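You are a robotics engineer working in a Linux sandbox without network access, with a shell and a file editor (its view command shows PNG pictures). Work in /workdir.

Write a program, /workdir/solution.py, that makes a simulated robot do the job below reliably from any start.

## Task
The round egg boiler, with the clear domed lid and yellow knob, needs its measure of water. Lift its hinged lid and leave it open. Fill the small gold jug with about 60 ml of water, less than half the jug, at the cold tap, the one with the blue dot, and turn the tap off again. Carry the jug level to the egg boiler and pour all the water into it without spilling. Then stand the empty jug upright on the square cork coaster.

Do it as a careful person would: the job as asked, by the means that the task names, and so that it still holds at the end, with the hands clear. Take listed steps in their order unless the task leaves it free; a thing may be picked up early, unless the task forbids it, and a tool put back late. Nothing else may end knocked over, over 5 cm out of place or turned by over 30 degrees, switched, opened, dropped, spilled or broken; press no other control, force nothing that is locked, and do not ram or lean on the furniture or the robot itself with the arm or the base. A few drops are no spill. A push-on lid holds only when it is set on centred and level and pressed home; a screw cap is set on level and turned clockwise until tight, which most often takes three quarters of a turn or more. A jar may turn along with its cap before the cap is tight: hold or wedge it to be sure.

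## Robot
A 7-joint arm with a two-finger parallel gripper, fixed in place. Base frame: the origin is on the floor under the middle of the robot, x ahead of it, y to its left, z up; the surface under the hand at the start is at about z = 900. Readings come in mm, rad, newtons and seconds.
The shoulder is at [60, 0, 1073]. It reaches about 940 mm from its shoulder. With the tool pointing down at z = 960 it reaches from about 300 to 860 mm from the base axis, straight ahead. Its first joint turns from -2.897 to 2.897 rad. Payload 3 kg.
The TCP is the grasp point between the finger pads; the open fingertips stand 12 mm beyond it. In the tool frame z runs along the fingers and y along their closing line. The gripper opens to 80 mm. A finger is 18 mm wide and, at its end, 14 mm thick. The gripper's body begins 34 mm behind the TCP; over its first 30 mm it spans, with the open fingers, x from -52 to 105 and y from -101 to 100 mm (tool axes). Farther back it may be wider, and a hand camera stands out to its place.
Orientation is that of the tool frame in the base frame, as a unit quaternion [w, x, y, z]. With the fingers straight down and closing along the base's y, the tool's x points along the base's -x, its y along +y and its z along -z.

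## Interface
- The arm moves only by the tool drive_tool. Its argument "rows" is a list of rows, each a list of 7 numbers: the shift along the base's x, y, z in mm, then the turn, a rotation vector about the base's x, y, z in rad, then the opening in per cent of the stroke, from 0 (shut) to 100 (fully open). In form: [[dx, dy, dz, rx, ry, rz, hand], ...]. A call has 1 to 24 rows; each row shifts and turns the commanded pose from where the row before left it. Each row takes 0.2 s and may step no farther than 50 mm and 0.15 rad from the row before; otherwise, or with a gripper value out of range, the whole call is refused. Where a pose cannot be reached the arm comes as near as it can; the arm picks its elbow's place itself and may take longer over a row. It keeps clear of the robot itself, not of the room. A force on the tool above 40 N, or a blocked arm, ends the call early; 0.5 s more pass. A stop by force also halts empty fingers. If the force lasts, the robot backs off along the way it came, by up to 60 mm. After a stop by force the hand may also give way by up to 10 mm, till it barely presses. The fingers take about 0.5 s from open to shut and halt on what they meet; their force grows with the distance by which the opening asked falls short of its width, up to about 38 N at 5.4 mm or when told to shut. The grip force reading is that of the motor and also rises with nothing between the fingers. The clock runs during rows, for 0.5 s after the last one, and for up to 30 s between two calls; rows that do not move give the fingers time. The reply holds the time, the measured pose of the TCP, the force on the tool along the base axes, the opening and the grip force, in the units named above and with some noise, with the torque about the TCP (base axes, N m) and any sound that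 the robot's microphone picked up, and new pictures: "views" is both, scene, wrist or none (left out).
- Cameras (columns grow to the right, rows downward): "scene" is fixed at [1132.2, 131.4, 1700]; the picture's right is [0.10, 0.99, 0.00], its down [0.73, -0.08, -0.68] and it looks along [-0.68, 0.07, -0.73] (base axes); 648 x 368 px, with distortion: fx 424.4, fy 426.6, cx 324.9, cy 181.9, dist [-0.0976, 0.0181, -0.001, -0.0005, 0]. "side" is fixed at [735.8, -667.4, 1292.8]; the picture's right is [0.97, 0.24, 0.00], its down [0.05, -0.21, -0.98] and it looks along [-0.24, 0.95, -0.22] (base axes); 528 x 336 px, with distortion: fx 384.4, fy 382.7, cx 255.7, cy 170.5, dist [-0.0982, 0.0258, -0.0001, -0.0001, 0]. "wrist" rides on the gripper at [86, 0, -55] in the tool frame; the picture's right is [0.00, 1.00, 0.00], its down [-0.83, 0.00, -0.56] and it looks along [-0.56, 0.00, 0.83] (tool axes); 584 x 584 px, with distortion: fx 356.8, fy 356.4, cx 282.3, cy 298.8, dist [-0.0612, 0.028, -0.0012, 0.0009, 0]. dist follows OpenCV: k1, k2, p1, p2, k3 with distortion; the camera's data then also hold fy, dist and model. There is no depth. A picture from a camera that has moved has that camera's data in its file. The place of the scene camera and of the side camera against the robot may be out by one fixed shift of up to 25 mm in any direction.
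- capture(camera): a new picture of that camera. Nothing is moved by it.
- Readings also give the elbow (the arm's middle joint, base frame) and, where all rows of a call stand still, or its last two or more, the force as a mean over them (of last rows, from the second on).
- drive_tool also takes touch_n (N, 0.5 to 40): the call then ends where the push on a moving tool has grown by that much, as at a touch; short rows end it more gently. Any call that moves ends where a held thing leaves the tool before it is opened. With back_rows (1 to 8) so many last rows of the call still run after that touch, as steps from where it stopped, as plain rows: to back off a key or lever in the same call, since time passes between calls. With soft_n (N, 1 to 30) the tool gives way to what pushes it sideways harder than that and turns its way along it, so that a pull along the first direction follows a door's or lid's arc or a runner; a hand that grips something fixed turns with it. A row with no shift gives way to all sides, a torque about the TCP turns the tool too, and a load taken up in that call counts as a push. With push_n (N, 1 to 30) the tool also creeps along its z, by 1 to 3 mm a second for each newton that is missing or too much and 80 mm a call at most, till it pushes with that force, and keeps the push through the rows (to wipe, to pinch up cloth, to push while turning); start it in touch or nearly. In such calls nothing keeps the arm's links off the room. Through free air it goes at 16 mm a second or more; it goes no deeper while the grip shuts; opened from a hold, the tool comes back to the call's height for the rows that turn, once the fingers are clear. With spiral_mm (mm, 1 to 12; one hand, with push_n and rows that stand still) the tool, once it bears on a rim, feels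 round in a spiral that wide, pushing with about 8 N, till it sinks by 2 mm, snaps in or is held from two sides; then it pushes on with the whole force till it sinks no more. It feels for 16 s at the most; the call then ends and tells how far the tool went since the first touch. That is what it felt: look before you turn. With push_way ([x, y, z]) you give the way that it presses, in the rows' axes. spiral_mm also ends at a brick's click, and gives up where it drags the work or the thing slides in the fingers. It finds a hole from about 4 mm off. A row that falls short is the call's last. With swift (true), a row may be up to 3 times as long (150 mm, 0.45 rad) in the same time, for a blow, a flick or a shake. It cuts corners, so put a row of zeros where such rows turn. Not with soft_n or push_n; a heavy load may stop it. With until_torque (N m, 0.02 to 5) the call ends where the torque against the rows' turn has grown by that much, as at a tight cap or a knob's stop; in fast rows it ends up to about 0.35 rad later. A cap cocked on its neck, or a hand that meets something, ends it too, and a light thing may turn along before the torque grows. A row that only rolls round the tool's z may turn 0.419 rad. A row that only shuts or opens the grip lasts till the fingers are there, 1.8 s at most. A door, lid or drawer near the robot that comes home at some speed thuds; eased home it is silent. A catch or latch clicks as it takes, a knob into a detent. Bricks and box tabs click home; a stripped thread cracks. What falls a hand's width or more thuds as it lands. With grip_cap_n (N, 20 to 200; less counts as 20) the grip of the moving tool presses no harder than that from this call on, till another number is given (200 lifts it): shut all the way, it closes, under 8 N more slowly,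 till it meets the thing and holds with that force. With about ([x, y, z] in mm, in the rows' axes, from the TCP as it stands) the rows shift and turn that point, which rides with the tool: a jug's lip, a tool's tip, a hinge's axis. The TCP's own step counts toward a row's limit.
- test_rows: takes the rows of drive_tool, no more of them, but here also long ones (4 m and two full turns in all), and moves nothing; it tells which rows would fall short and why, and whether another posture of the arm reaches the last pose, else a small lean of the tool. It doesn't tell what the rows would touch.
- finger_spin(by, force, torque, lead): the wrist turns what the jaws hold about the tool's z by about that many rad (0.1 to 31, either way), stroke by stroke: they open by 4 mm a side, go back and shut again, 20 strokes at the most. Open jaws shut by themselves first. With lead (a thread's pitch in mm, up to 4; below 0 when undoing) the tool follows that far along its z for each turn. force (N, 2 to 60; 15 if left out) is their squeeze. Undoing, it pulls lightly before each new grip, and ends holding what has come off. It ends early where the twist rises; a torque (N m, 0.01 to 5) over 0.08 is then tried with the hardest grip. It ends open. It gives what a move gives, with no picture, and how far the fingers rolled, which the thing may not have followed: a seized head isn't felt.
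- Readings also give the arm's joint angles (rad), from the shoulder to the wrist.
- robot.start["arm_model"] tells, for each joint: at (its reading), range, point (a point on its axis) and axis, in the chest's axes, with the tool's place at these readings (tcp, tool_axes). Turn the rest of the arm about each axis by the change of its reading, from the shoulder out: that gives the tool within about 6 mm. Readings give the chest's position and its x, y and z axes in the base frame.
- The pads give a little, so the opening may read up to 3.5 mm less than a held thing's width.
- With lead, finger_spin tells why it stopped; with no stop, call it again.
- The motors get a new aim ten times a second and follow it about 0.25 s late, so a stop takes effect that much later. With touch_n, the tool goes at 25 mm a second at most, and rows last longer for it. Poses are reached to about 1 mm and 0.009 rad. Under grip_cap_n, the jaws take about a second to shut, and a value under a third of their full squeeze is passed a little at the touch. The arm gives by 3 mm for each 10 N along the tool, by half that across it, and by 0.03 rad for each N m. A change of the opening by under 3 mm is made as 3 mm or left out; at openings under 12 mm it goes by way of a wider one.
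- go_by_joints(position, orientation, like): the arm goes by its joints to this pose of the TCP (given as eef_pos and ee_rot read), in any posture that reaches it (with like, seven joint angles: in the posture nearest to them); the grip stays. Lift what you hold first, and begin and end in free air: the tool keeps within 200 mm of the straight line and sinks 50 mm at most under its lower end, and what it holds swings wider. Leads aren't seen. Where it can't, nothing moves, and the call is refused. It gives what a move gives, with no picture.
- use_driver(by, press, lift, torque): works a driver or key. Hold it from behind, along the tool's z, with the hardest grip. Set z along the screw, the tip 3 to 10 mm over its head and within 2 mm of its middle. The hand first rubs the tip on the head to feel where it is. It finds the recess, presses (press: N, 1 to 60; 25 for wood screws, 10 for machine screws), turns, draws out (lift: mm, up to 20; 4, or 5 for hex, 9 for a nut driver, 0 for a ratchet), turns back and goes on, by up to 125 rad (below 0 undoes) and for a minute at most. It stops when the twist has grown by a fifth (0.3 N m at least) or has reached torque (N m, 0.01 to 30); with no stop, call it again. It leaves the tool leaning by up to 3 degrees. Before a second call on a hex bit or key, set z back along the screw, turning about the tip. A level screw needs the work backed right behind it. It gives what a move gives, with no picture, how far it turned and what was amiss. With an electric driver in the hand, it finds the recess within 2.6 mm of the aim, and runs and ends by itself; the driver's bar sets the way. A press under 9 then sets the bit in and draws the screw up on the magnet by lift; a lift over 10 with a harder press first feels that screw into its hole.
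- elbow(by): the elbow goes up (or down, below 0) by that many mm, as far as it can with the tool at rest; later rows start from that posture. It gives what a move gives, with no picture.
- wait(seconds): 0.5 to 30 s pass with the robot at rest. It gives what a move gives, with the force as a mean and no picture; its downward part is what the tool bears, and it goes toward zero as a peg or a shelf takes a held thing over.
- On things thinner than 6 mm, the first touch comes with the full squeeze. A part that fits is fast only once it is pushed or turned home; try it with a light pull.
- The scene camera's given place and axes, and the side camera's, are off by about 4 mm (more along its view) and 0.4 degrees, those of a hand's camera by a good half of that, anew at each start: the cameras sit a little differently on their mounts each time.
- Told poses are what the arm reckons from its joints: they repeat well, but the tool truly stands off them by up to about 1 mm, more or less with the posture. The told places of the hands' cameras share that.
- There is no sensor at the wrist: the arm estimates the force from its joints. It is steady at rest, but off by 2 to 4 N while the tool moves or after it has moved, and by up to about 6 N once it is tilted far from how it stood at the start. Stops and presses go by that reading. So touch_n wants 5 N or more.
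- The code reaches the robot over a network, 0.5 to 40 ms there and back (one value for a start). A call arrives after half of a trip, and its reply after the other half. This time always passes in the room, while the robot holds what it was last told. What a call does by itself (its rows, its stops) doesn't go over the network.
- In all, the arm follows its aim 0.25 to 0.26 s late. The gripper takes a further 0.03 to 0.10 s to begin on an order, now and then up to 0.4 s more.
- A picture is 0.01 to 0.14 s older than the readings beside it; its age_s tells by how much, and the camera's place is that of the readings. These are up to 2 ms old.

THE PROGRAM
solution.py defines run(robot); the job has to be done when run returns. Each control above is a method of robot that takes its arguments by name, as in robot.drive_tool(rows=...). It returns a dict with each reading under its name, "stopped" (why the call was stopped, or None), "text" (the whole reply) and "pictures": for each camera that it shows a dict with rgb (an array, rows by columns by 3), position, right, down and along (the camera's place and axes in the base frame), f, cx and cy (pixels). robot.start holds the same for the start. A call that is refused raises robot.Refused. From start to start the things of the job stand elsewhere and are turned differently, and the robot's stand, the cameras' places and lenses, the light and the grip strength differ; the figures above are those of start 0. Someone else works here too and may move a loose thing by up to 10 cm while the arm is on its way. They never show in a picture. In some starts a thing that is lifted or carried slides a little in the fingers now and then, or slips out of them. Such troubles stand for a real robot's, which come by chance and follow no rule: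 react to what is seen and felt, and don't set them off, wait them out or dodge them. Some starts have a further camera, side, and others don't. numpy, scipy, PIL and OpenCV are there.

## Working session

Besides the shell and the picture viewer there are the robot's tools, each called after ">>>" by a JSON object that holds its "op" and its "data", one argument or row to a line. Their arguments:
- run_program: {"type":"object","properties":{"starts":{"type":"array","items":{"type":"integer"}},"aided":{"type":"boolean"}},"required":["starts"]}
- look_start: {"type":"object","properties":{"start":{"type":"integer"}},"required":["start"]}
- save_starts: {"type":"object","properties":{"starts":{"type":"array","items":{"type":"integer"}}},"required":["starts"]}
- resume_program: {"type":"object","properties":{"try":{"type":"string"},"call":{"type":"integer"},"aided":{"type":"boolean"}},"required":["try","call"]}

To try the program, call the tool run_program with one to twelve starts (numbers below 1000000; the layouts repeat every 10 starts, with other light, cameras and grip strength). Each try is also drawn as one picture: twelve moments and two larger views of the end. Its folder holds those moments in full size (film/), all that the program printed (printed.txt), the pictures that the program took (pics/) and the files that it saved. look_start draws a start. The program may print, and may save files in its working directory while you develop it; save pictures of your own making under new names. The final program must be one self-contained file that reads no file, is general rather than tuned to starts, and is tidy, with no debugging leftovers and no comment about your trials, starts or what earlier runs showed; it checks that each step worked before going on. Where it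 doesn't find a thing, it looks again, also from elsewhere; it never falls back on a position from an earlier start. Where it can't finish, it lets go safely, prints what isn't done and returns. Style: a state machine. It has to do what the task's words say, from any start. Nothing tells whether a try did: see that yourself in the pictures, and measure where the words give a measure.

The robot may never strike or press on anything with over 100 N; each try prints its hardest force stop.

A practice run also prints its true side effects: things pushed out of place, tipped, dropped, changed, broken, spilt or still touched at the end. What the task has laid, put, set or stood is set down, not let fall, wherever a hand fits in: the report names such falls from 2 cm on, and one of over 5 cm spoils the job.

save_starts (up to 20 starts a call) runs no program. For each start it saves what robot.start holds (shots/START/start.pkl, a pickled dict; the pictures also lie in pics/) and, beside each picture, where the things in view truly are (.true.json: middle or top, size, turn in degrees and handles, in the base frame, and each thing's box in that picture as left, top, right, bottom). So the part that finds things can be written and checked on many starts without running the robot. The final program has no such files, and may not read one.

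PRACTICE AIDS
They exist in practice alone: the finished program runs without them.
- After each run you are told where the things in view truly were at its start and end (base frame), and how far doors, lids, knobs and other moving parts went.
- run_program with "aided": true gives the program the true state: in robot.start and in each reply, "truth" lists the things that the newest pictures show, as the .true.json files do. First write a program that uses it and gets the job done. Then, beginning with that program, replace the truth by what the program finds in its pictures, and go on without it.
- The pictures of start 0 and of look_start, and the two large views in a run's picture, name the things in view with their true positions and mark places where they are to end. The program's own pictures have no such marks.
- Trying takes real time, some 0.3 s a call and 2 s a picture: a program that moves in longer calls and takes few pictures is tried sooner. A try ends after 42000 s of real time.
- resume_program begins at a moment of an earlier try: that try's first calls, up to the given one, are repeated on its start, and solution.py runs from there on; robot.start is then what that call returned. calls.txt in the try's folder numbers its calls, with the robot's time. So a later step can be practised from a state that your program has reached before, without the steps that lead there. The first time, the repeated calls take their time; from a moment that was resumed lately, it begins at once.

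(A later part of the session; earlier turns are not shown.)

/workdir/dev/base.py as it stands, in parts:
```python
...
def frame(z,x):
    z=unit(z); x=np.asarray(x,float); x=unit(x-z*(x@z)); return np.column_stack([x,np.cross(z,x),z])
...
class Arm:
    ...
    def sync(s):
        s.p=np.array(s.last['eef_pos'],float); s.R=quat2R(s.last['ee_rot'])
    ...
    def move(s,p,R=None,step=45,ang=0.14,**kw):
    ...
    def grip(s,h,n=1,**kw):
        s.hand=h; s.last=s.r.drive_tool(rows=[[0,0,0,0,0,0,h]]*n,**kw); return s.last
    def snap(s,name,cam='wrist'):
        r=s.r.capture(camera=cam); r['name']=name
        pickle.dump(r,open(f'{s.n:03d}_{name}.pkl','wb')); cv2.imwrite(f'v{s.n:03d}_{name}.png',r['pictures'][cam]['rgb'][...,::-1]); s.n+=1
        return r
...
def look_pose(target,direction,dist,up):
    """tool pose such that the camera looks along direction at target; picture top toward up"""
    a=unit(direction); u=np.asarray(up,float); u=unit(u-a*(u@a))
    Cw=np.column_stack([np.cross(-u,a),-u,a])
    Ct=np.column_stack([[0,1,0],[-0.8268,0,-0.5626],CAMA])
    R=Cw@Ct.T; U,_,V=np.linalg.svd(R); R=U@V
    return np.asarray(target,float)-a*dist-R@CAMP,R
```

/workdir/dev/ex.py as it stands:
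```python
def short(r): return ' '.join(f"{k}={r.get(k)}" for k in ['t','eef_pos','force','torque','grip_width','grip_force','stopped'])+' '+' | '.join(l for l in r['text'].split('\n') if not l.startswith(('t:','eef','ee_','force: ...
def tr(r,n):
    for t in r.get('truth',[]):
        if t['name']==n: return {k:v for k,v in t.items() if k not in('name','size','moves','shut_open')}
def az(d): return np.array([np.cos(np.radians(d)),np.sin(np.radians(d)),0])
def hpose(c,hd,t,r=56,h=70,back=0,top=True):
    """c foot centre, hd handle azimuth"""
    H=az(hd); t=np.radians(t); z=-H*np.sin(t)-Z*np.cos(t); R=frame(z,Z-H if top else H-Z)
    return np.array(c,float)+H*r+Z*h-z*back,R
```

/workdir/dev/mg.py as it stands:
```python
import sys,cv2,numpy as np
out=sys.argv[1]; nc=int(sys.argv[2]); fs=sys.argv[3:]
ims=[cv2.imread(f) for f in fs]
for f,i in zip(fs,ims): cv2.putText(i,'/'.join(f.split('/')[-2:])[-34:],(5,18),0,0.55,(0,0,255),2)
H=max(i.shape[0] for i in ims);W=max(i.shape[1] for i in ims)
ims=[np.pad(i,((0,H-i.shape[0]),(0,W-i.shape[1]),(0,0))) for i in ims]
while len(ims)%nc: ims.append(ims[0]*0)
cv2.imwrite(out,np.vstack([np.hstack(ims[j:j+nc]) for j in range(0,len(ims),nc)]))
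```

>>> {"op": "run_program", "data": {
  "starts": [1],
  "aided": true
}}

```text
start 1: the program crashed; ended at 6 s after 4 calls; force stops 0; side effects: gilt cream jug is still touched; gilt cream jug was dragged, not carried; picture: runs/007_start1/film.png
truly, at the start (base frame, mm): egg boiler lid middle [365.0, 616.0, 1014.0], turned to -0.0 degrees (shut 0.0, open 95.0); gilt cream jug middle [468.0, 422.0, 943.0], turned -60.0 degrees; egg boiler middle [366.0, 612.0, 935.0], turned 12.0 degrees; cork coaster middle [316.0, 428.0, 902.0], turned -166.0 degrees; cold tap middle [100.0, 805.0, 1035.0], turned to 0.0 degrees (shut 0.0, open 90.0)
truly, at the end (base frame, mm): egg boiler lid middle [365.0, 616.0, 1014.0], turned to -0.0 degrees (shut 0.0, open 95.0); gilt cream jug middle [567.0, 397.0, 943.0], turned -59.0 degrees; egg boiler middle [366.0, 612.0, 935.0], turned 12.0 degrees; cork coaster middle [316.0, 428.0, 902.0], turned -166.0 degrees; egg boiler switch middle [374.0, 518.0, 932.0], turned to 0.0 degrees (shut 0.0, open 18.0); soap drawer middle [451.0, 361.0, 767.0], slid to 0.0 (shut 0.0, open 180.0); egg boiler cord middle [409.0, 769.0, 934.0]; egg boiler plug middle [416.0, 810.0, 921.0], turned 86.0 degrees
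truly, parts that move: egg boiler lid turns from 0 (shut) to 95 (open) degrees: -0 at the start, -0 to -0 on the way, -0 at the end; cold tap turns from 0 (shut) to 90 (open) degrees: 0 at the start, 0 to 0 on the way, 0 at the end; egg boiler switch turns from 0 (shut) to 18 (open) degrees: 0 at the start, 0 to 0 on the way, 0 at the end; soap drawer slides from 0 (shut) to 180 (open) mm: 0 at the start, 0 to 0 on the way, 0 at the end
short 5.152563918100857 t: 6.3
eef_pos: [483.8, 395.1, 974.1]
ee_rot: [-0.178, 0.816, -0.47, -0.287]
force: [-1.4, -3.1, 13.5]
torque: [0.02, -0.52, 0.09]
grip_width: 39.6
grip_force: 0.1
joint angles: [2.595, -0.543, -1.923, 2.162, 0.274, 0.714, -1.703]
elbow: [260.0, -30.9, 1329.1]
joints allow a turn about the tool's z of: [3.84, -2.793]
chest position: [-0.3, -0.3, 1073.0]
chest axes: [[1.0, 0.0, 0.0003], [0.0, 1.0, 0.0003], [-0.0003, -0.0003, 1.0]]
Traceback (most recent call last):
  File "solution.py", line 94, in run
    mv(*hp(c,j['yaw']),step=20); print(short(a.last)); a.snap('at')
    ~~^^^^^^^^^^^^^^^^^^^^^^^^^
  File "solution.py", line 91, in mv
    p=x[0]; a.move(*x,**kw); assert np.linalg.norm(np.array(a.last['eef_pos'])-p)<5, a.last['text']
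                                    ^^^^^^^^^^^^^^^^^^^^^^^^^^^^^^^^^^^^^^^^^^^^^^^
AssertionError: t: 6.3
eef_pos: [483.8, 395.1, 974.1]
ee_rot: [-0.178, 0.816, -0.47, -0.287]
force: [-1.4, -3.1, 13.5]
torque: [0.02, -0.52, 0.09]
grip_width: 39.6
grip_force: 0.1
joint angles: [2.595, -0.543, -1.923, 2.162, 0.274, 0.714, -1.703]
elbow: [260.0, -30.9, 1329.1]
joints allow a turn about the tool's z of: [3.84, -2.793]
chest position: [-0.3, -0.3, 1073.0]
chest axes: [[1.0, 0.0, 0.0003], [0.0, 1.0, 0.0003], [-0.0003, -0.0003, 1.0]]
```

```bash
cd /workdir; python3 dev/mg.py dev/m.png 3 runs/007_start1/v*.png runs/007_start1/film/{02,04,06,08,11}*
```

```text
(no output)
```

View /workdir/dev/m.png

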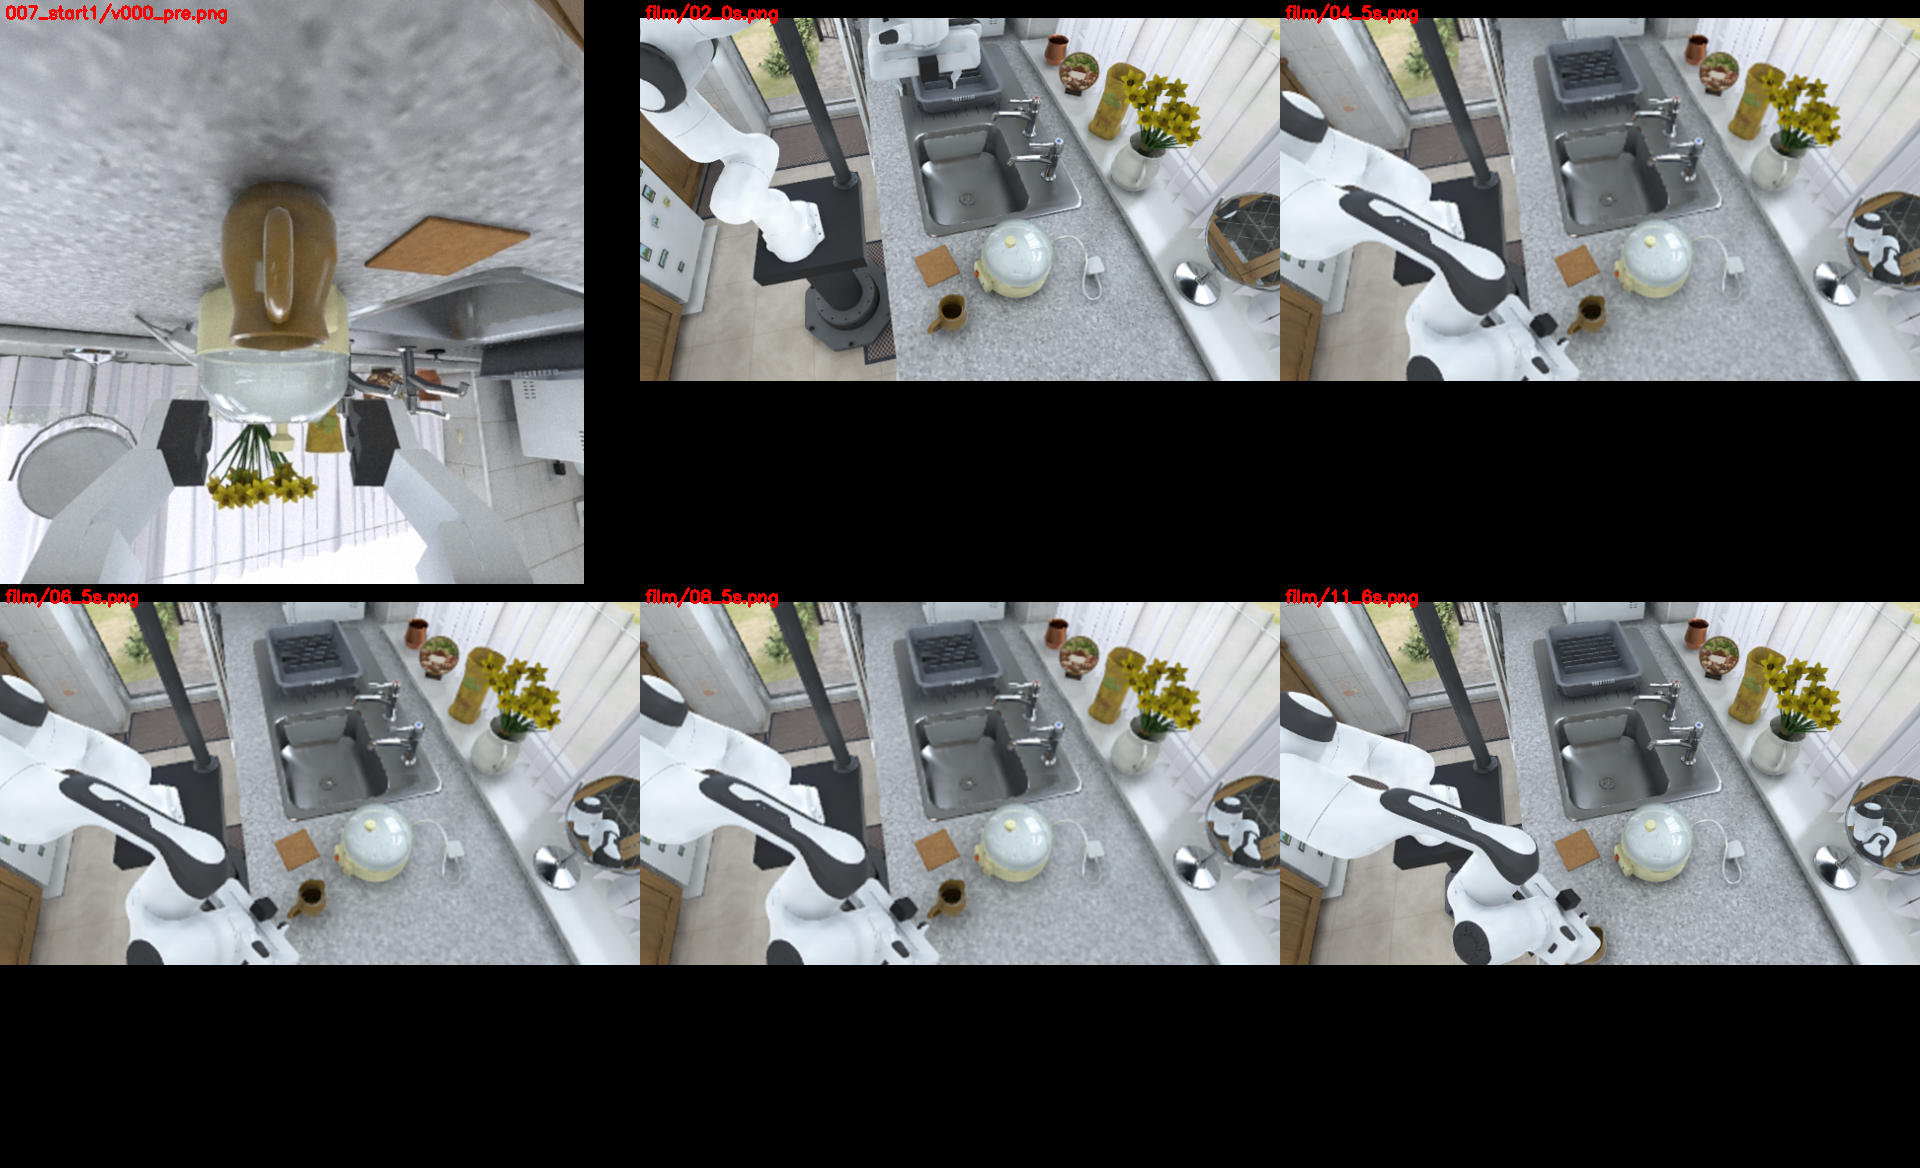

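>>> {"op": "run_program", "data": {
  "starts": [11],
  "aided": true
}}

```text
start 11: the program ran to its end; ended at 31 s after 26 calls; force stops 0; side effects: none; picture: runs/008_start11/film.png
truly, at the start (base frame, mm): egg boiler lid middle [365.0, 616.0, 1014.0], turned to -0.0 degrees (shut 0.0, open 95.0); gilt cream jug middle [468.0, 422.0, 943.0], turned -60.0 degrees; egg boiler middle [366.0, 612.0, 935.0], turned 12.0 degrees; cork coaster middle [316.0, 428.0, 902.0], turned -166.0 degrees; egg boiler switch middle [374.0, 518.0, 932.0], turned to 0.0 degrees (shut 0.0, open 18.0)
truly, at the end (base frame, mm): egg boiler lid middle [365.0, 616.0, 1014.0], turned to -0.0 degrees (shut 0.0, open 95.0); gilt cream jug middle [102.0, 648.0, 786.0], turned -105.0 degrees; egg boiler middle [366.0, 612.0, 935.0], turned 12.0 degrees; cork coaster middle [316.0, 428.0, 902.0], turned -166.0 degrees; cold tap middle [100.0, 805.0, 1035.0], turned to 0.0 degrees (shut 0.0, open 90.0); hot tap middle [-90.0, 811.0, 1035.0], turned to 0.0 degrees (shut 0.0, open 90.0); white flower jug middle [196.0, 1032.0, 999.0], turned -32.0 degrees; tied bunch of daffodils middle [173.0, 1018.0, 1087.0], turned 90.0 degrees; egg boiler cord middle [409.0, 769.0, 934.0]; sink plug middle [-190.0, 820.0, 918.0], turned 90.0 degrees; egg boiler plug middle [416.0, 810.0, 921.0], turned 86.0 degrees; yellow relief vase middle [-30.0, 1065.0, 1038.0], turned 125.0 degrees; egg boiler switch middle [374.0, 518.0, 932.0], turned to 0.0 degrees (shut 0.0, open 18.0); third net curtain middle [26.0, 1138.0, 1159.0], turned to -0.0 degrees (shut -4.0, open 80.0)
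truly, parts that move: egg boiler lid turns from 0 (shut) to 95 (open) degrees: -0 at the start, -0 to -0 on the way, -0 at the end; egg boiler switch turns from 0 (shut) to 18 (open) degrees: 0 at the start, 0 to 0 on the way, 0 at the end; soap drawer slides from 0 (shut) to 180 (open) mm: 0 at the start, 0 to 0 on the way, 0 at the end; cold tap turns from 0 (shut) to 90 (open) degrees: 0 at the start, 0 to 0 on the way, 0 at the end; hot tap turns from 0 (shut) to 90 (open) degrees: 0 at the start, 0 to 0 on the way, 0 at the end; duster drawer slides from 0 (shut) to 350 (open) mm: 0 at the start, 0 to 0 on the way, 0 at the end; third net curtain turns from -4 (shut) to 80 (open) degrees: -0 at the start, -0 to -0 on the way, -0 at the end
435]
[{'name': 'egg boiler lid', 'centre': [365.0, 616.0, 1014.0], 'handles': [[371.0, 589.0, 1059.0]], 'moves': 'turns', 'axis': [-0.98, -0.2, 0.0], 'pivot': [347.0, 704.0, 972.0], 'now': -0.0, 'shut_open': [0.0, 95.0]}, {'name': 'gilt cream jug', 'centre': [102.0, 648.0, 786.0], 'size': [107.0, 71.0, 86.0], 'yaw': -105.0, 'tilt': 3, 'foot_top_z': [740.0, 832.0], 'handles': [[90.0, 603.0, 799.0]]}, {'name': 'egg boiler', 'centre': [366.0, 612.0, 935.0], 'size': [170.0, 182.0, 70.0], 'yaw': 12.0, 'tilt': 0, 'foot_top_z': [900.0, 970.0]}, {'name': 'cork coaster', 'centre': [316.0, 428.0, 902.0], 'size': [90.0, 90.0, 5.0], 'yaw': -166.0, 'tilt': 0, 'foot_top_z': [900.0, 905.0]}, {'name': 'cold tap', 'centre': [100.0, 805.0, 1035.0], 'handles': [[100.0, 754.0, 1047.0]], 'moves': 'turns', 'axis': [0.0, 0.0, 1.0], 'pivot': [100.0, 816.0, 903.0], 'now': 0.0, 'shut_open': [0.0, 90.0]}, {'name': 'hot tap', 'centre': [-90.0, 811.0, 1035.0], 'handles': [[-90.0, 760.0, 1047.0]], 'moves': 'turns', 'axis': [0.0, 0.0, -1.0], 'pivot': [-90.0,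 822.0, 903.0], 'now': 0.0, 'shut_open': [0.0, 90.0]}, {'name': 'white flower jug', 'centre': [196.0, 1032.0, 999.0], 'size': [164.0, 127.0, 138.0], 'yaw': -32.0, 'tilt': 0, 'foot_top_z': [930.0, 1068.0], 'handles': [[258.0, 993.0, 1023.0]]}, {'name': 'tied bunch of daffodils', 'centre': [173.0, 1018.0, 1087.0], 'size': [146.0, 234.0, 302.0], 'yaw': 90.0, 'tilt': 0, 'foot_top_z': [936.0, 1238.0]}, {'name': 'egg boiler cord', 'centre': [409.0, 769.0, 934.0], 'corners': [[328.0, 758.0, 937.0], [367.0, 706.0, 912.0], [492.0, 773.0, 911.0], [481.0, 809.0, 906.0]], 'top_z': 968.0}, {'name': 'sink plug', 'centre': [-190.0, 820.0, 918.0], 'size': [48.0, 48.0, 30.0], 'yaw': 90.0, 'tilt': 0, 'foot_top_z': [903.0, 933.0], 'handles': [[-190.0, 820.0, 927.0]]}, {'name': 'egg boiler plug', 'centre': [416.0, 810.0, 921.0], 'size': [44.0, 42.0, 43.0], 'yaw': 86.0, 'tilt': 19, 'foot_top_z': [893.0, 948.0]}, {'name': 'yellow relief vase', 'centre': [-30.0, 1065.0, 1038.0], 'size': [104.0, 104.0, 216.0], 'yaw': 125.0, 'tilt': 0, 'foot_top_z': [930.0, 1146.0]}, {'name': 'egg boiler switch', 'centre': [374.0, 518.0, 932.0], 'handles': [[375.0, 514.0, 926.0]], 'moves': 'turns', 'axis': [0.98, 0.2, 0.0], 'pivot': [373.0, 521.0, 932.0], 'now': 0.0, 'shut_open': [0.0, 18.0]}, {'name': 'third net curtain', 'centre': [26.0, 1138.0, 1159.0], 'moves': 'turns', 'axis': [-1.0, 0.0, 0.0], 'pivot': [1950.0, 1138.0, 1385.0], 'now': -0.0, 'shut_open': [-4.0, 80.0]}]
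```

```bash
cd /workdir; grep -E "^t=|^\{" runs/008_start11/printed.txt | cut -c1-300; python3 dev/mg.py dev/m.png 4 runs/008_start11/v*.png
```

```text
t=6.3 eef_pos=[484.5, 395.4, 969.5] force=[2.0, 0.6, 0.0] torque=[0.37, 0.27, 0.03] grip_width=40.0 grip_force=0.1 stopped=None joint angles: [0.96, 0.257, -0.396, 2.086, 0.97, 1.042, -2.131]
t=7.7 eef_pos=[483.9, 396.7, 969.4] force=[1.9, 0.4, 0.2] torque=[0.39, 0.31, 0.04] grip_width=11.9 grip_force=44.1 stopped=None mean force: [1.98, 0.32, 0.08] | joint angles: [0.962, 0.257, -0.396, 2.086, 0.97, 1.04, -2.131]
{'centre': [469.0, 423.0, 943.0], 'yaw': -60.0, 'tilt': 0, 'foot_top_z': [900.0, 986.0], 'handles': [[492.0, 383.0, 958.0]]}
t=9.4 eef_pos=[483.5, 395.7, 1099.6] force=[0.1, 3.1, -2.9] torque=[0.11, 0.29, -0.17] grip_width=11.9 grip_force=43.5 stopped=None joint angles: [0.944, 0.072, -0.393, 1.991, 0.789, 1.192, -1.887]
{'centre': [468.0, 422.0, 1073.0], 'yaw': -60.0, 'tilt': 0, 'foot_top_z': [1030.0, 1116.0], 'handles': [[492.0, 382.0, 1088.0]]}
t=14.0 eef_pos=[40.4, 576.5, 1099.7] force=[-0.3, 1.6, -2.3] torque=[0.23, 0.12, 0.01] grip_width=11.9 grip_force=43.9 stopped=None joint angles: [0.389, -0.417, 1.234, 2.4, 0.126, 0.274, 0.468]
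{'centre': [53.0, 605.0, 1073.0], 'yaw': -114.0, 'tilt': 1, 'foot_top_z': [1030.0, 1116.0], 'handles': [[35.0, 563.0, 1088.0]]}
t=17.4 eef_pos=[49.2, 586.2, 919.7] force=[-1.4, 2.2, 1.0] torque=[-0.11, 0.45, -0.25] grip_width=11.9 grip_force=44.6 stopped=None joint angles: [0.564, 0.457, 1.035, 2.269, -1.787, 0.572, 1.876]
t=19.5 eef_pos=[80.2, 635.0, 827.7] force=[-0.9, 3.4, -2.6] torque=[0.06, 0.25, -0.3] grip_width=11.9 grip_force=44.1 stopped=None joint angles: [0.714, 0.789, 0.848, 2.051, -2.035, 0.653, 1.916]
{'centre': [94.0, 664.0, 801.0], 'yaw': -115.0, 'tilt': 1, 'foot_top_z': [757.0, 844.0], 'handles': [[75.0, 622.0, 816.0]]}
t=20.7 eef_pos=[79.9, 634.3, 826.4] force=[0.9, 1.0, 0.1] torque=[0.14, 0.32, -0.16] grip_width=11.9 grip_force=43.3 stopped=stopped in row 3: the force on the tool changed by as much as was asked; the commanded pose now lies on the row's line, as far along as the tool got joint angles: [0.717, 0.79
{'centre': [94.0, 663.0, 800.0], 'yaw': -115.0, 'tilt': 1, 'foot_top_z': [756.0, 843.0], 'handles': [[75.0, 621.0, 814.0]]}
{'centre': [100.0, 651.0, 789.0], 'yaw': -105.0, 'tilt': 5, 'foot_top_z': [741.0, 837.0], 'handles': [[87.0, 606.0, 800.0]]}
t=26.8 eef_pos=[56.1, 585.8, 1165.6] force=[0.3, 2.6, 0.2] torque=[0.09, 0.21, -0.04] grip_width=40.0 grip_force=0.1 stopped=None joint angles: [0.737, -0.293, 0.831, 2.279, -0.201, 0.442, 0.635]
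{'centre': [102.0, 648.0, 786.0], 'yaw': -105.0, 'tilt': 3, 'foot_top_z': [740.0, 832.0], 'handles': [[90.0, 603.0, 799.0]]}
t=31.3 eef_pos=[100.2, 742.0, 1049.0] force=[2.4, 2.3, 0.1] torque=[0.11, 0.5, 0.24] grip_width=40.0 grip_force=0.1 stopped=None joint angles: [0.86, 0.499, 0.682, 1.829, -0.723, 0.278, 0.435]
```

View /workdir/dev/m.png

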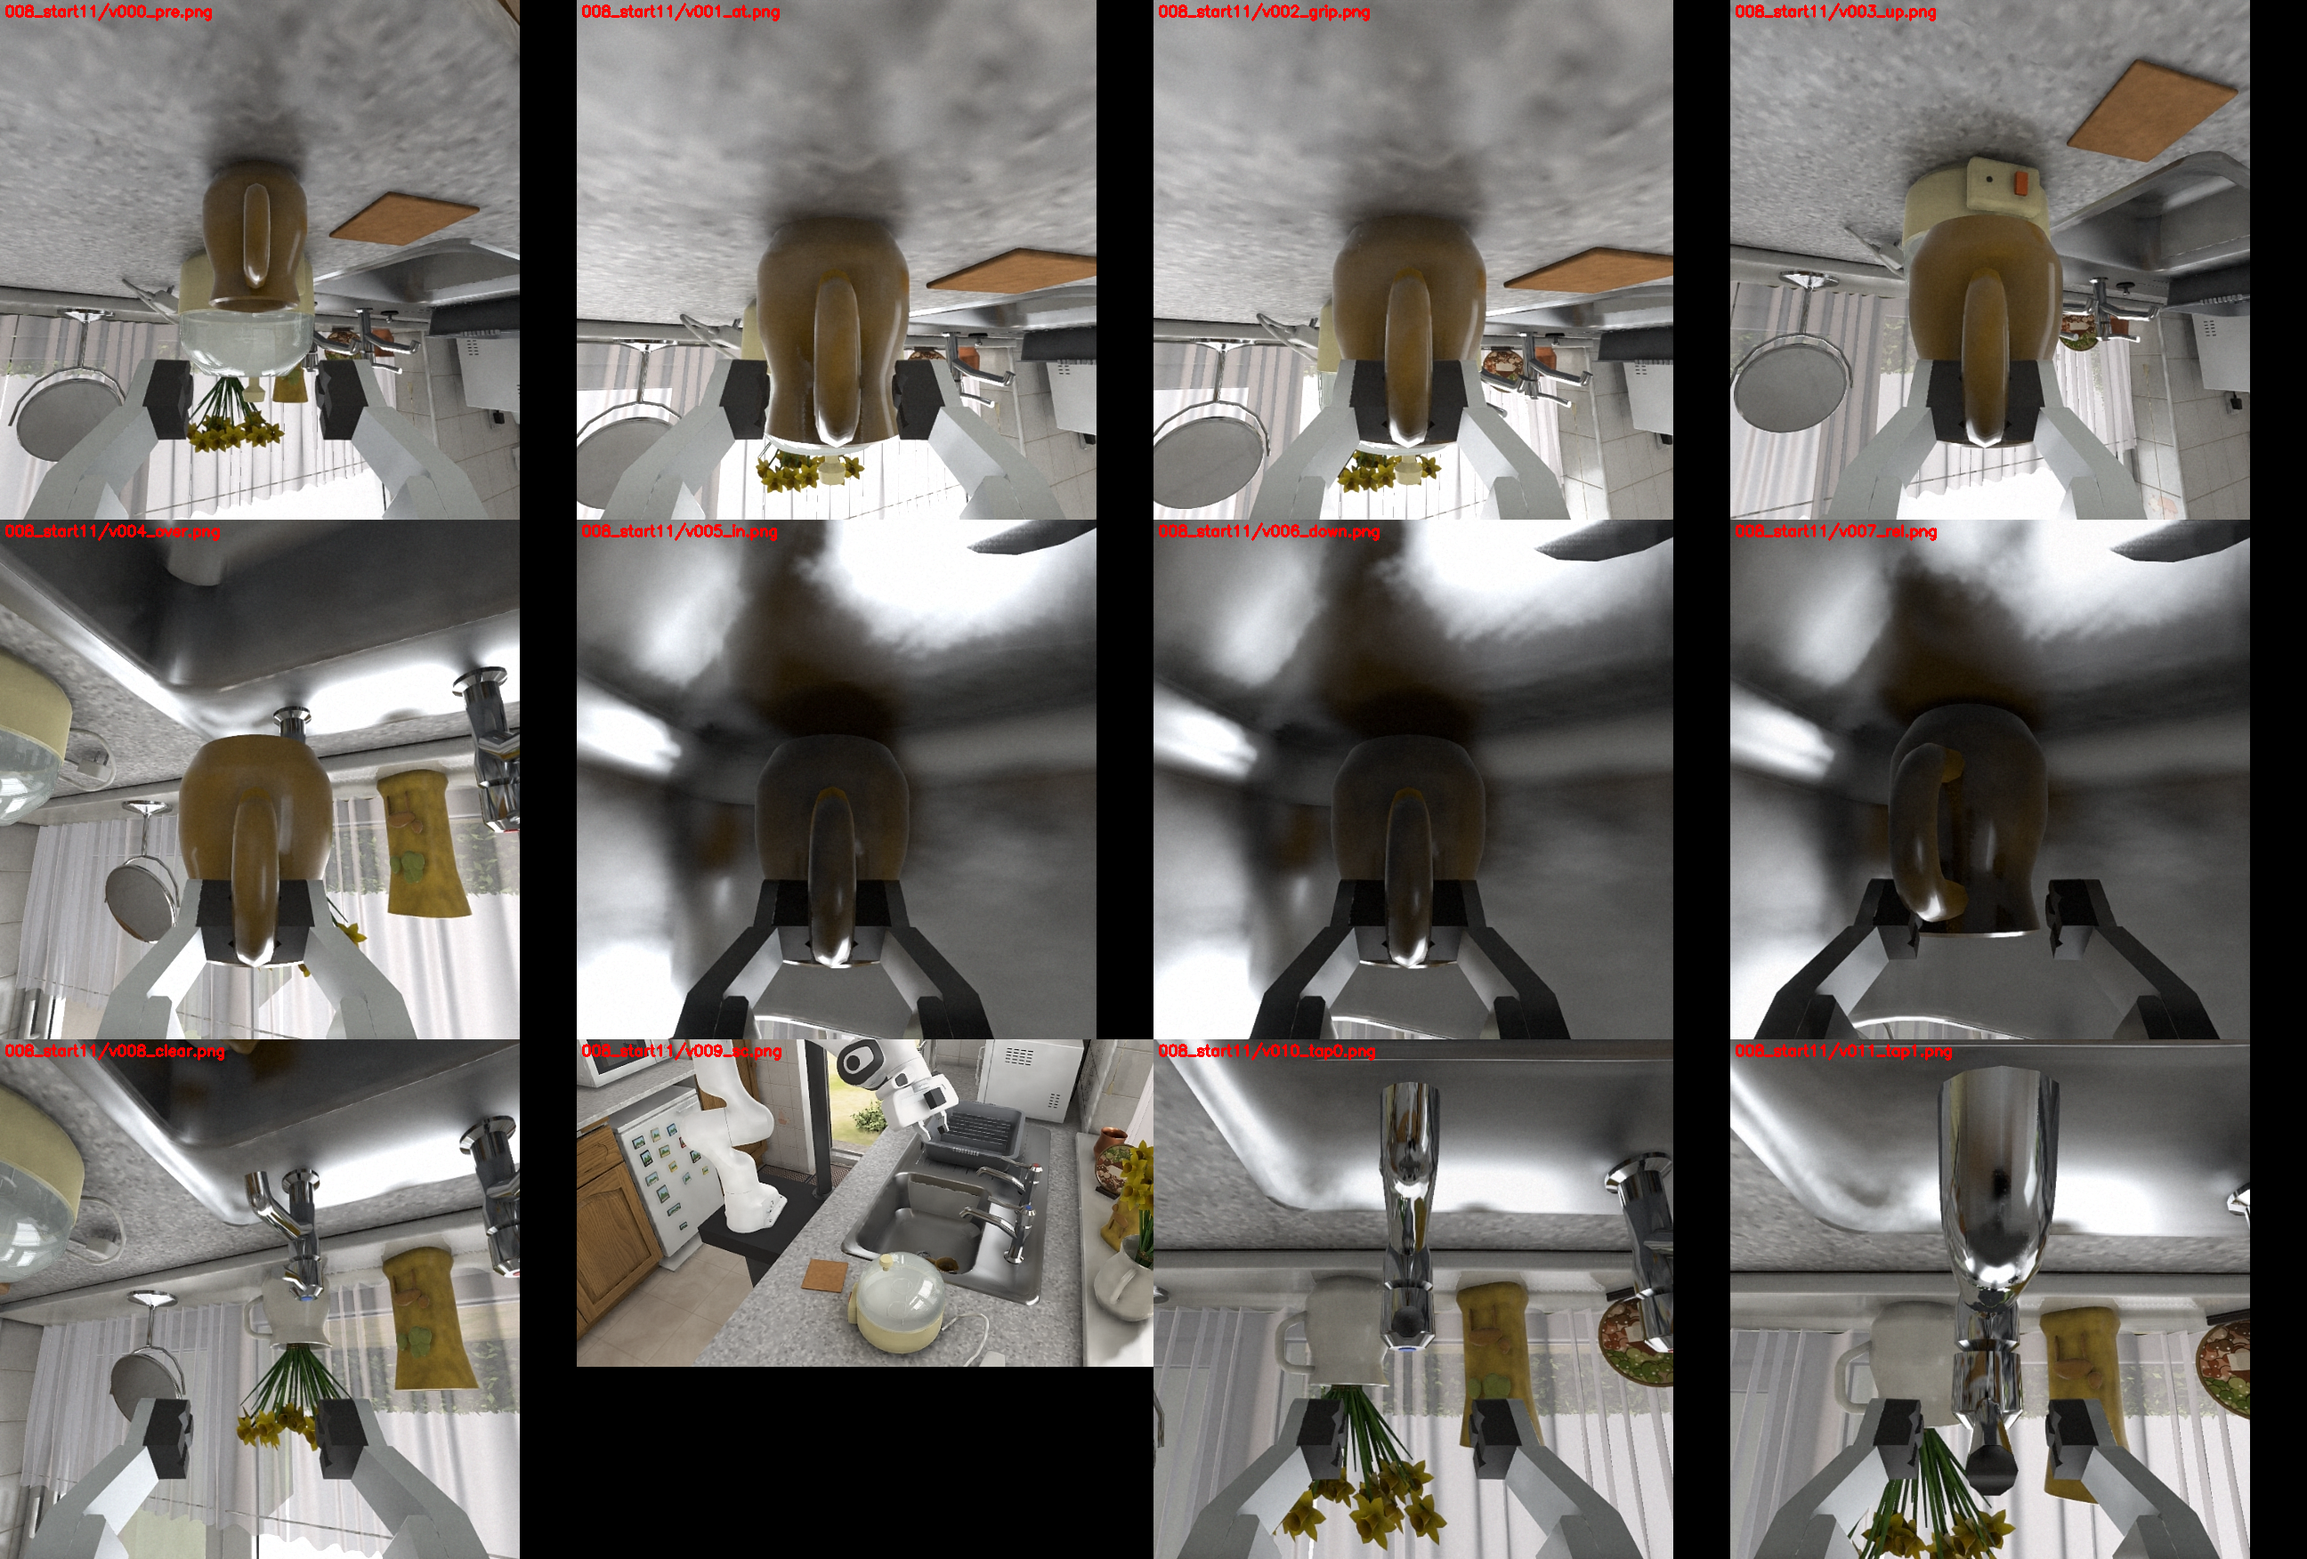

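```bash
cd /workdir; cat > dev/e7.py <<'E'
def run(robot):
    print(list(robot.start))
    a=Arm(robot); a.hand=50
    J='gilt cream jug'
    def mv(*x,**kw):
        p=x[0]; a.move(*x,**kw); assert np.linalg.norm(np.array(a.last['eef_pos'])-p)<5, a.last['text']
    pv=np.array([100,816,1049.])
    def lev(th,back=0,t=40):
        H=az(-90+th); z=-H*np.sin(np.radians(t))-Z*np.cos(np.radians(t)); return pv+H*75-z*back,frame(z,H-Z)
    a.last=robot.capture(camera='scene'); a.last=robot.wait(seconds=.5); a.sync()
    a.grip(0,3,grip_cap_n=20); print(short(a.last))
    for th in [3,6,9,12,15,20]:
        mv(*lev(th)); print(th,short(a.last)); r=a.snap('t%d'%th); print(tr(r,'cold tap'),tr(r,J)); a.snap('s%d'%th,'scene')
    a.grip(50); mv(*lev(20,80))
    for tgt,d,dist in [([100,675,850],[.5,.6,-1],330),([100,675,830],[.15,.3,-1],300),([100,675,900],[1,.7,-.7],260)]:
        mv(*look_pose(tgt,d,dist,[-d[0],-d[1],0])); print(short(a.last)); r=a.snap('look'); print(tr(r,'cold tap'),tr(r,J))
    mv(a.p+[0,0,60]);mv(*lev(20,80)); mv(*lev(20),step=20); a.grip(0,3)
    for th in [15,10,5,0,-2]:
        a.move(*lev(th)); print(th,short(a.last)); r=a.snap('t%d'%th); print(tr(r,'cold tap'),tr(r,J))
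    a.grip(50); mv(*lev(0,80))
    for tgt,d,dist in [([100,675,830],[.15,.3,-1],300)]:
        mv(*look_pose(tgt,d,dist,[-d[0],-d[1],0])); print(short(a.last)); r=a.snap('look'); print(tr(r,'cold tap'),tr(r,J))
E
cat dev/base.py dev/kin.py dev/ex.py dev/e7.py > solution.py; tail -5 runs/008_start11/calls.txt
```

```text
22 26.8 s capture
23 28.9 s drive_tool
24 28.9 s capture
25 31.3 s drive_tool
26 31.3 s capture
```

>>> {"op": "resume_program", "data": {
  "try": "runs/008_start11",
  "call": 25,
  "aided": true
}}

```text
start 11: the program ran to its end; ended at 63 s after 47 calls; force stops 0; side effects: none; picture: runs/009_start11/film.png
truly, at the start (base frame, mm): egg boiler lid middle [365.0, 616.0, 1014.0], turned to -0.0 degrees (shut 0.0, open 95.0); gilt cream jug middle [468.0, 422.0, 943.0], turned -60.0 degrees; egg boiler middle [366.0, 612.0, 935.0], turned 12.0 degrees; cork coaster middle [316.0, 428.0, 902.0], turned -166.0 degrees; egg boiler switch middle [374.0, 518.0, 932.0], turned to 0.0 degrees (shut 0.0, open 18.0)
truly, at the end (base frame, mm): egg boiler lid middle [365.0, 616.0, 1014.0], turned to -0.0 degrees (shut 0.0, open 95.0); gilt cream jug middle [102.0, 648.0, 786.0], turned -105.0 degrees; egg boiler middle [366.0, 612.0, 935.0], turned 12.0 degrees; cork coaster middle [316.0, 428.0, 902.0], turned -166.0 degrees; cold tap middle [100.0, 805.0, 1035.0], turned to -0.0 degrees (shut 0.0, open 90.0); hot tap middle [-90.0, 811.0, 1035.0], turned to 0.0 degrees (shut 0.0, open 90.0); egg boiler switch middle [374.0, 518.0, 932.0], turned to 0.0 degrees (shut 0.0, open 18.0); sink plug middle [-190.0, 820.0, 918.0], turned 90.0 degrees; egg boiler cord middle [409.0, 769.0, 934.0]; egg boiler plug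 middle [416.0, 810.0, 921.0], turned 86.0 degrees; white flower jug middle [196.0, 1032.0, 999.0], turned -32.0 degrees; tied bunch of daffodils middle [173.0, 1018.0, 1087.0], turned 90.0 degrees; yellow relief vase middle [-30.0, 1065.0, 1038.0], turned 125.0 degrees
truly, parts that move: egg boiler lid turns from 0 (shut) to 95 (open) degrees: -0 at the start, -0 to -0 on the way, -0 at the end; egg boiler switch turns from 0 (shut) to 18 (open) degrees: 0 at the start, 0 to 0 on the way, 0 at the end; soap drawer slides from 0 (shut) to 180 (open) mm: 0 at the start, 0 to 0 on the way, 0 at the end; cold tap turns from 0 (shut) to 90 (open) degrees: 0 at the start, 0 to 20.3 on the way, -0 at the end; hot tap turns from 0 (shut) to 90 (open) degrees: 0 at the start, 0 to 0 on the way, 0 at the end; duster drawer slides from 0 (shut) to 350 (open) mm: 0 at the start, 0 to 0 on the way, 0 at the end; third net curtain turns from -4 (shut) to 80 (open) degrees: -0 at the start, -0 to -0 on the way, -0 at the end
1.0], 'pivot': [100.0, 816.0, 903.0], 'now': 15.0} {'centre': [102.0, 648.0, 786.0], 'yaw': -105.0, 'tilt': 0, 'foot_top_z': [743.0, 829.0], 'handles': [[90.0, 603.0, 801.0]]}
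10 t=56.7 eef_pos=[112.0, 741.7, 1049.4] force=[-0.1, -0.8, 1.0] torque=[0.21, 0.45, 0.18] grip_width=11.6 grip_force=17.9 stopped=None joint angles: [0.737, 0.55, 0.808, 1.845, -0.492, 0.251, 0.026]
{'centre': [102.0, 805.0, 1035.0], 'handles': [[111.0, 755.0, 1047.0]], 'axis': [0.0, 0.0, 1.0], 'pivot': [100.0, 816.0, 903.0], 'now': 10.0} {'centre': [102.0, 648.0, 786.0], 'yaw': -105.0, 'tilt': 0, 'foot_top_z': [743.0, 829.0], 'handles': [[90.0, 603.0, 801.0]]}
5 t=57.5 eef_pos=[105.6, 740.6, 1049.5] force=[-2.4, 2.3, 0.4] torque=[0.22, 0.34, -0.03] grip_width=11.6 grip_force=18.3 stopped=None joint angles: [0.841, 0.497, 0.693, 1.855, -0.529, 0.232, 0.175]
{'centre': [101.0, 805.0, 1035.0], 'handles': [[106.0, 754.0, 1047.0]], 'axis': [0.0, 0.0, 1.0], 'pivot': [100.0, 816.0, 903.0], 'now': 5.1} {'centre': [102.0, 648.0, 786.0], 'yaw': -105.0, 'tilt': 0, 'foot_top_z': [743.0, 829.0], 'handles': [[90.0, 603.0, 801.0]]}
0 t=58.3 eef_pos=[99.2, 740.3, 1049.4] force=[-1.1, 1.3, -0.2] torque=[0.42, 0.25, 0.18] grip_width=11.6 grip_force=17.6 stopped=None joint angles: [0.953, 0.457, 0.574, 1.859, -0.579, 0.223, 0.34]
{'centre': [100.0, 805.0, 1035.0], 'handles': [[100.0, 754.0, 1047.0]], 'axis': [0.0, 0.0, 1.0], 'pivot': [100.0, 816.0, 903.0], 'now': 0.3} {'centre': [102.0, 648.0, 786.0], 'yaw': -105.0, 'tilt': 0, 'foot_top_z': [743.0, 829.0], 'handles': [[90.0, 603.0, 801.0]]}
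-2 t=59.0 eef_pos=[98.8, 740.4, 1049.4] force=[4.5, 1.5, -0.1] torque=[0.25, 0.29, 0.44] grip_width=12.2 grip_force=20.1 stopped=None joint angles: [0.986, 0.45, 0.539, 1.857, -0.597, 0.225, 0.391]
{'centre': [100.0, 805.0, 1035.0], 'handles': [[100.0, 754.0, 1047.0]], 'axis': [0.0, 0.0, 1.0], 'pivot': [100.0, 816.0, 903.0], 'now': -0.0} {'centre': [102.0, 648.0, 786.0], 'yaw': -105.0, 'tilt': 0, 'foot_top_z': [743.0, 829.0], 'handles': [[90.0, 603.0, 801.0]]}
t=63.2 eef_pos=[87.7, 649.0, 1038.9] force=[-0.1, 1.8, 0.5] torque=[-0.14, 0.01, 0.22] grip_width=40.0 grip_force=0.1 stopped=None joint angles: [0.995, 0.602, 0.681, 1.398, -0.23, 1.497, 0.567]
{'centre': [100.0, 805.0, 1035.0], 'handles': [[100.0, 754.0, 1047.0]], 'axis': [0.0, 0.0, 1.0], 'pivot': [100.0, 816.0, 903.0], 'now': -0.0} {'centre': [102.0, 648.0, 786.0], 'yaw': -105.0, 'tilt': 0, 'foot_top_z': [743.0, 829.0], 'handles': [[90.0, 603.0, 801.0]]}
```

```bash
cd /workdir; grep -E "t=|^\{|^\[" runs/009_start11/printed.txt | sed "s/'//g; s/joint angles: [^]]*]//; s/handles: \[\[[^]]*\]\]//g; s/axis.*now/now/" | cut -c1-260; python3 dev/mg.py dev/m.png 3 runs/009_start11/v*look.png runs/009_start11/v*_s{9,15,20}.png runs/009_start11/v*t20.png
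```

```text
[stopped, text, t, eef_pos, ee_rot, force, torque, grip_width, grip_force, joint angles, elbow, "joints allow a turn about the tools z of", chest position, chest axes, truth, pictures, arm_model]
t=35.0 eef_pos=[98.9, 741.5, 1048.9] force=[0.6, 0.8, -0.3] torque=[0.11, 0.54, 0.21] grip_width=11.6 grip_force=19.0 stopped=None mean force: [1.64, 1.77, 0.05] | 
3 t=35.8 eef_pos=[102.9, 741.7, 1049.1] force=[0.0, 2.5, -0.1] torque=[0.06, 0.47, 0.34] grip_width=11.6 grip_force=19.3 stopped=None 
{centre: [101.0, 805.0, 1035.0], , now: 3.1} {centre: [102.0, 648.0, 786.0], yaw: -105.0, tilt: 3, foot_top_z: [740.0, 832.0], }
6 t=36.6 eef_pos=[106.9, 742.2, 1049.1] force=[-1.4, 1.6, 0.5] torque=[0.04, 0.19, 0.02] grip_width=11.6 grip_force=19.3 stopped=None 
{centre: [101.0, 805.0, 1035.0], , now: 6.2} {centre: [102.0, 648.0, 786.0], yaw: -105.0, tilt: 3, foot_top_z: [740.0, 832.0], }
9 t=37.5 eef_pos=[110.5, 742.8, 1049.4] force=[-2.7, 2.4, -0.2] torque=[0.34, 0.25, 0.08] grip_width=11.6 grip_force=18.8 stopped=None 
{centre: [102.0, 805.0, 1035.0], , now: 9.1} {centre: [102.0, 648.0, 786.0], yaw: -105.0, tilt: 3, foot_top_z: [740.0, 832.0], }
12 t=38.3 eef_pos=[114.7, 743.4, 1049.2] force=[-1.3, 0.5, 0.6] torque=[0.28, 0.37, -0.02] grip_width=11.6 grip_force=18.9 stopped=None 
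{centre: [102.0, 805.0, 1035.0], , now: 12.3} {centre: [102.0, 648.0, 786.0], yaw: -105.0, tilt: 3, foot_top_z: [740.0, 832.0], }
15 t=39.1 eef_pos=[118.4, 744.3, 1049.5] force=[-2.8, 2.9, 0.7] torque=[0.33, 0.36, -0.02] grip_width=11.6 grip_force=19.2 stopped=None 
{centre: [103.0, 806.0, 1035.0], , now: 15.2} {centre: [102.0, 648.0, 786.0], yaw: -105.0, tilt: 3, foot_top_z: [740.0, 832.0], }
20 t=40.0 eef_pos=[124.7, 746.3, 1049.4] force=[-1.2, 1.4, -0.4] torque=[0.35, 0.48, 0.23] grip_width=11.6 grip_force=19.0 stopped=None 
{centre: [104.0, 806.0, 1035.0], , now: 20.3} {centre: [102.0, 648.0, 786.0], yaw: -105.0, tilt: 3, foot_top_z: [740.0, 832.0], }
t=44.3 eef_pos=[26.8, 587.0, 1061.1] force=[0.7, 2.0, 0.9] torque=[-0.06, -0.07, -0.06] grip_width=39.7 grip_force=0.0 stopped=None 
{centre: [104.0, 806.0, 1035.0], , now: 20.3} {centre: [102.0, 648.0, 786.0], yaw: -105.0, tilt: 3, foot_top_z: [740.0, 832.0], }
t=45.5 eef_pos=[87.2, 650.3, 1039.1] force=[3.3, -0.2, 0.5] torque=[-0.09, 0.26, 0.13] grip_width=39.7 grip_force=0.1 stopped=None 
{centre: [104.0, 806.0, 1035.0], , now: 20.3} {centre: [102.0, 648.0, 786.0], yaw: -105.0, tilt: 3, foot_top_z: [740.0, 832.0], }
t=47.5 eef_pos=[-1.5, 603.6, 1018.0] force=[1.3, 3.5, 1.4] torque=[-0.31, 0.36, 0.13] grip_width=39.7 grip_force=0.0 stopped=None 
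{centre: [104.0, 806.0, 1035.0], , now: 20.3} {centre: [102.0, 648.0, 786.0], yaw: -105.0, tilt: 3, foot_top_z: [740.0, 832.0], }
15 t=55.9 eef_pos=[118.3, 743.1, 1049.4] force=[-0.8, 2.4, -0.4] torque=[0.17, 0.39, 0.15] grip_width=11.6 grip_force=17.3 stopped=None 
{centre: [103.0, 806.0, 1035.0], , now: 15.0} {centre: [102.0, 648.0, 786.0], yaw: -105.0, tilt: 0, foot_top_z: [743.0, 829.0], }
10 t=56.7 eef_pos=[112.0, 741.7, 1049.4] force=[-0.1, -0.8, 1.0] torque=[0.21, 0.45, 0.18] grip_width=11.6 grip_force=17.9 stopped=None 
{centre: [102.0, 805.0, 1035.0], , now: 10.0} {centre: [102.0, 648.0, 786.0], yaw: -105.0, tilt: 0, foot_top_z: [743.0, 829.0], }
5 t=57.5 eef_pos=[105.6, 740.6, 1049.5] force=[-2.4, 2.3, 0.4] torque=[0.22, 0.34, -0.03] grip_width=11.6 grip_force=18.3 stopped=None 
{centre: [101.0, 805.0, 1035.0], , now: 5.1} {centre: [102.0, 648.0, 786.0], yaw: -105.0, tilt: 0, foot_top_z: [743.0, 829.0], }
0 t=58.3 eef_pos=[99.2, 740.3, 1049.4] force=[-1.1, 1.3, -0.2] torque=[0.42, 0.25, 0.18] grip_width=11.6 grip_force=17.6 stopped=None 
{centre: [100.0, 805.0, 1035.0], , now: 0.3} {centre: [102.0, 648.0, 786.0], yaw: -105.0, tilt: 0, foot_top_z: [743.0, 829.0], }
-2 t=59.0 eef_pos=[98.8, 740.4, 1049.4] force=[4.5, 1.5, -0.1] torque=[0.25, 0.29, 0.44] grip_width=12.2 grip_force=20.1 stopped=None 
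{centre: [100.0, 805.0, 1035.0], , now: -0.0} {centre: [102.0, 648.0, 786.0], yaw: -105.0, tilt: 0, foot_top_z: [743.0, 829.0], }
t=63.2 eef_pos=[87.7, 649.0, 1038.9] force=[-0.1, 1.8, 0.5] torque=[-0.14, 0.01, 0.22] grip_width=40.0 grip_force=0.1 stopped=None 
{centre: [100.0, 805.0, 1035.0], , now: -0.0} {centre: [102.0, 648.0, 786.0], yaw: -105.0, tilt: 0, foot_top_z: [743.0, 829.0], }
```

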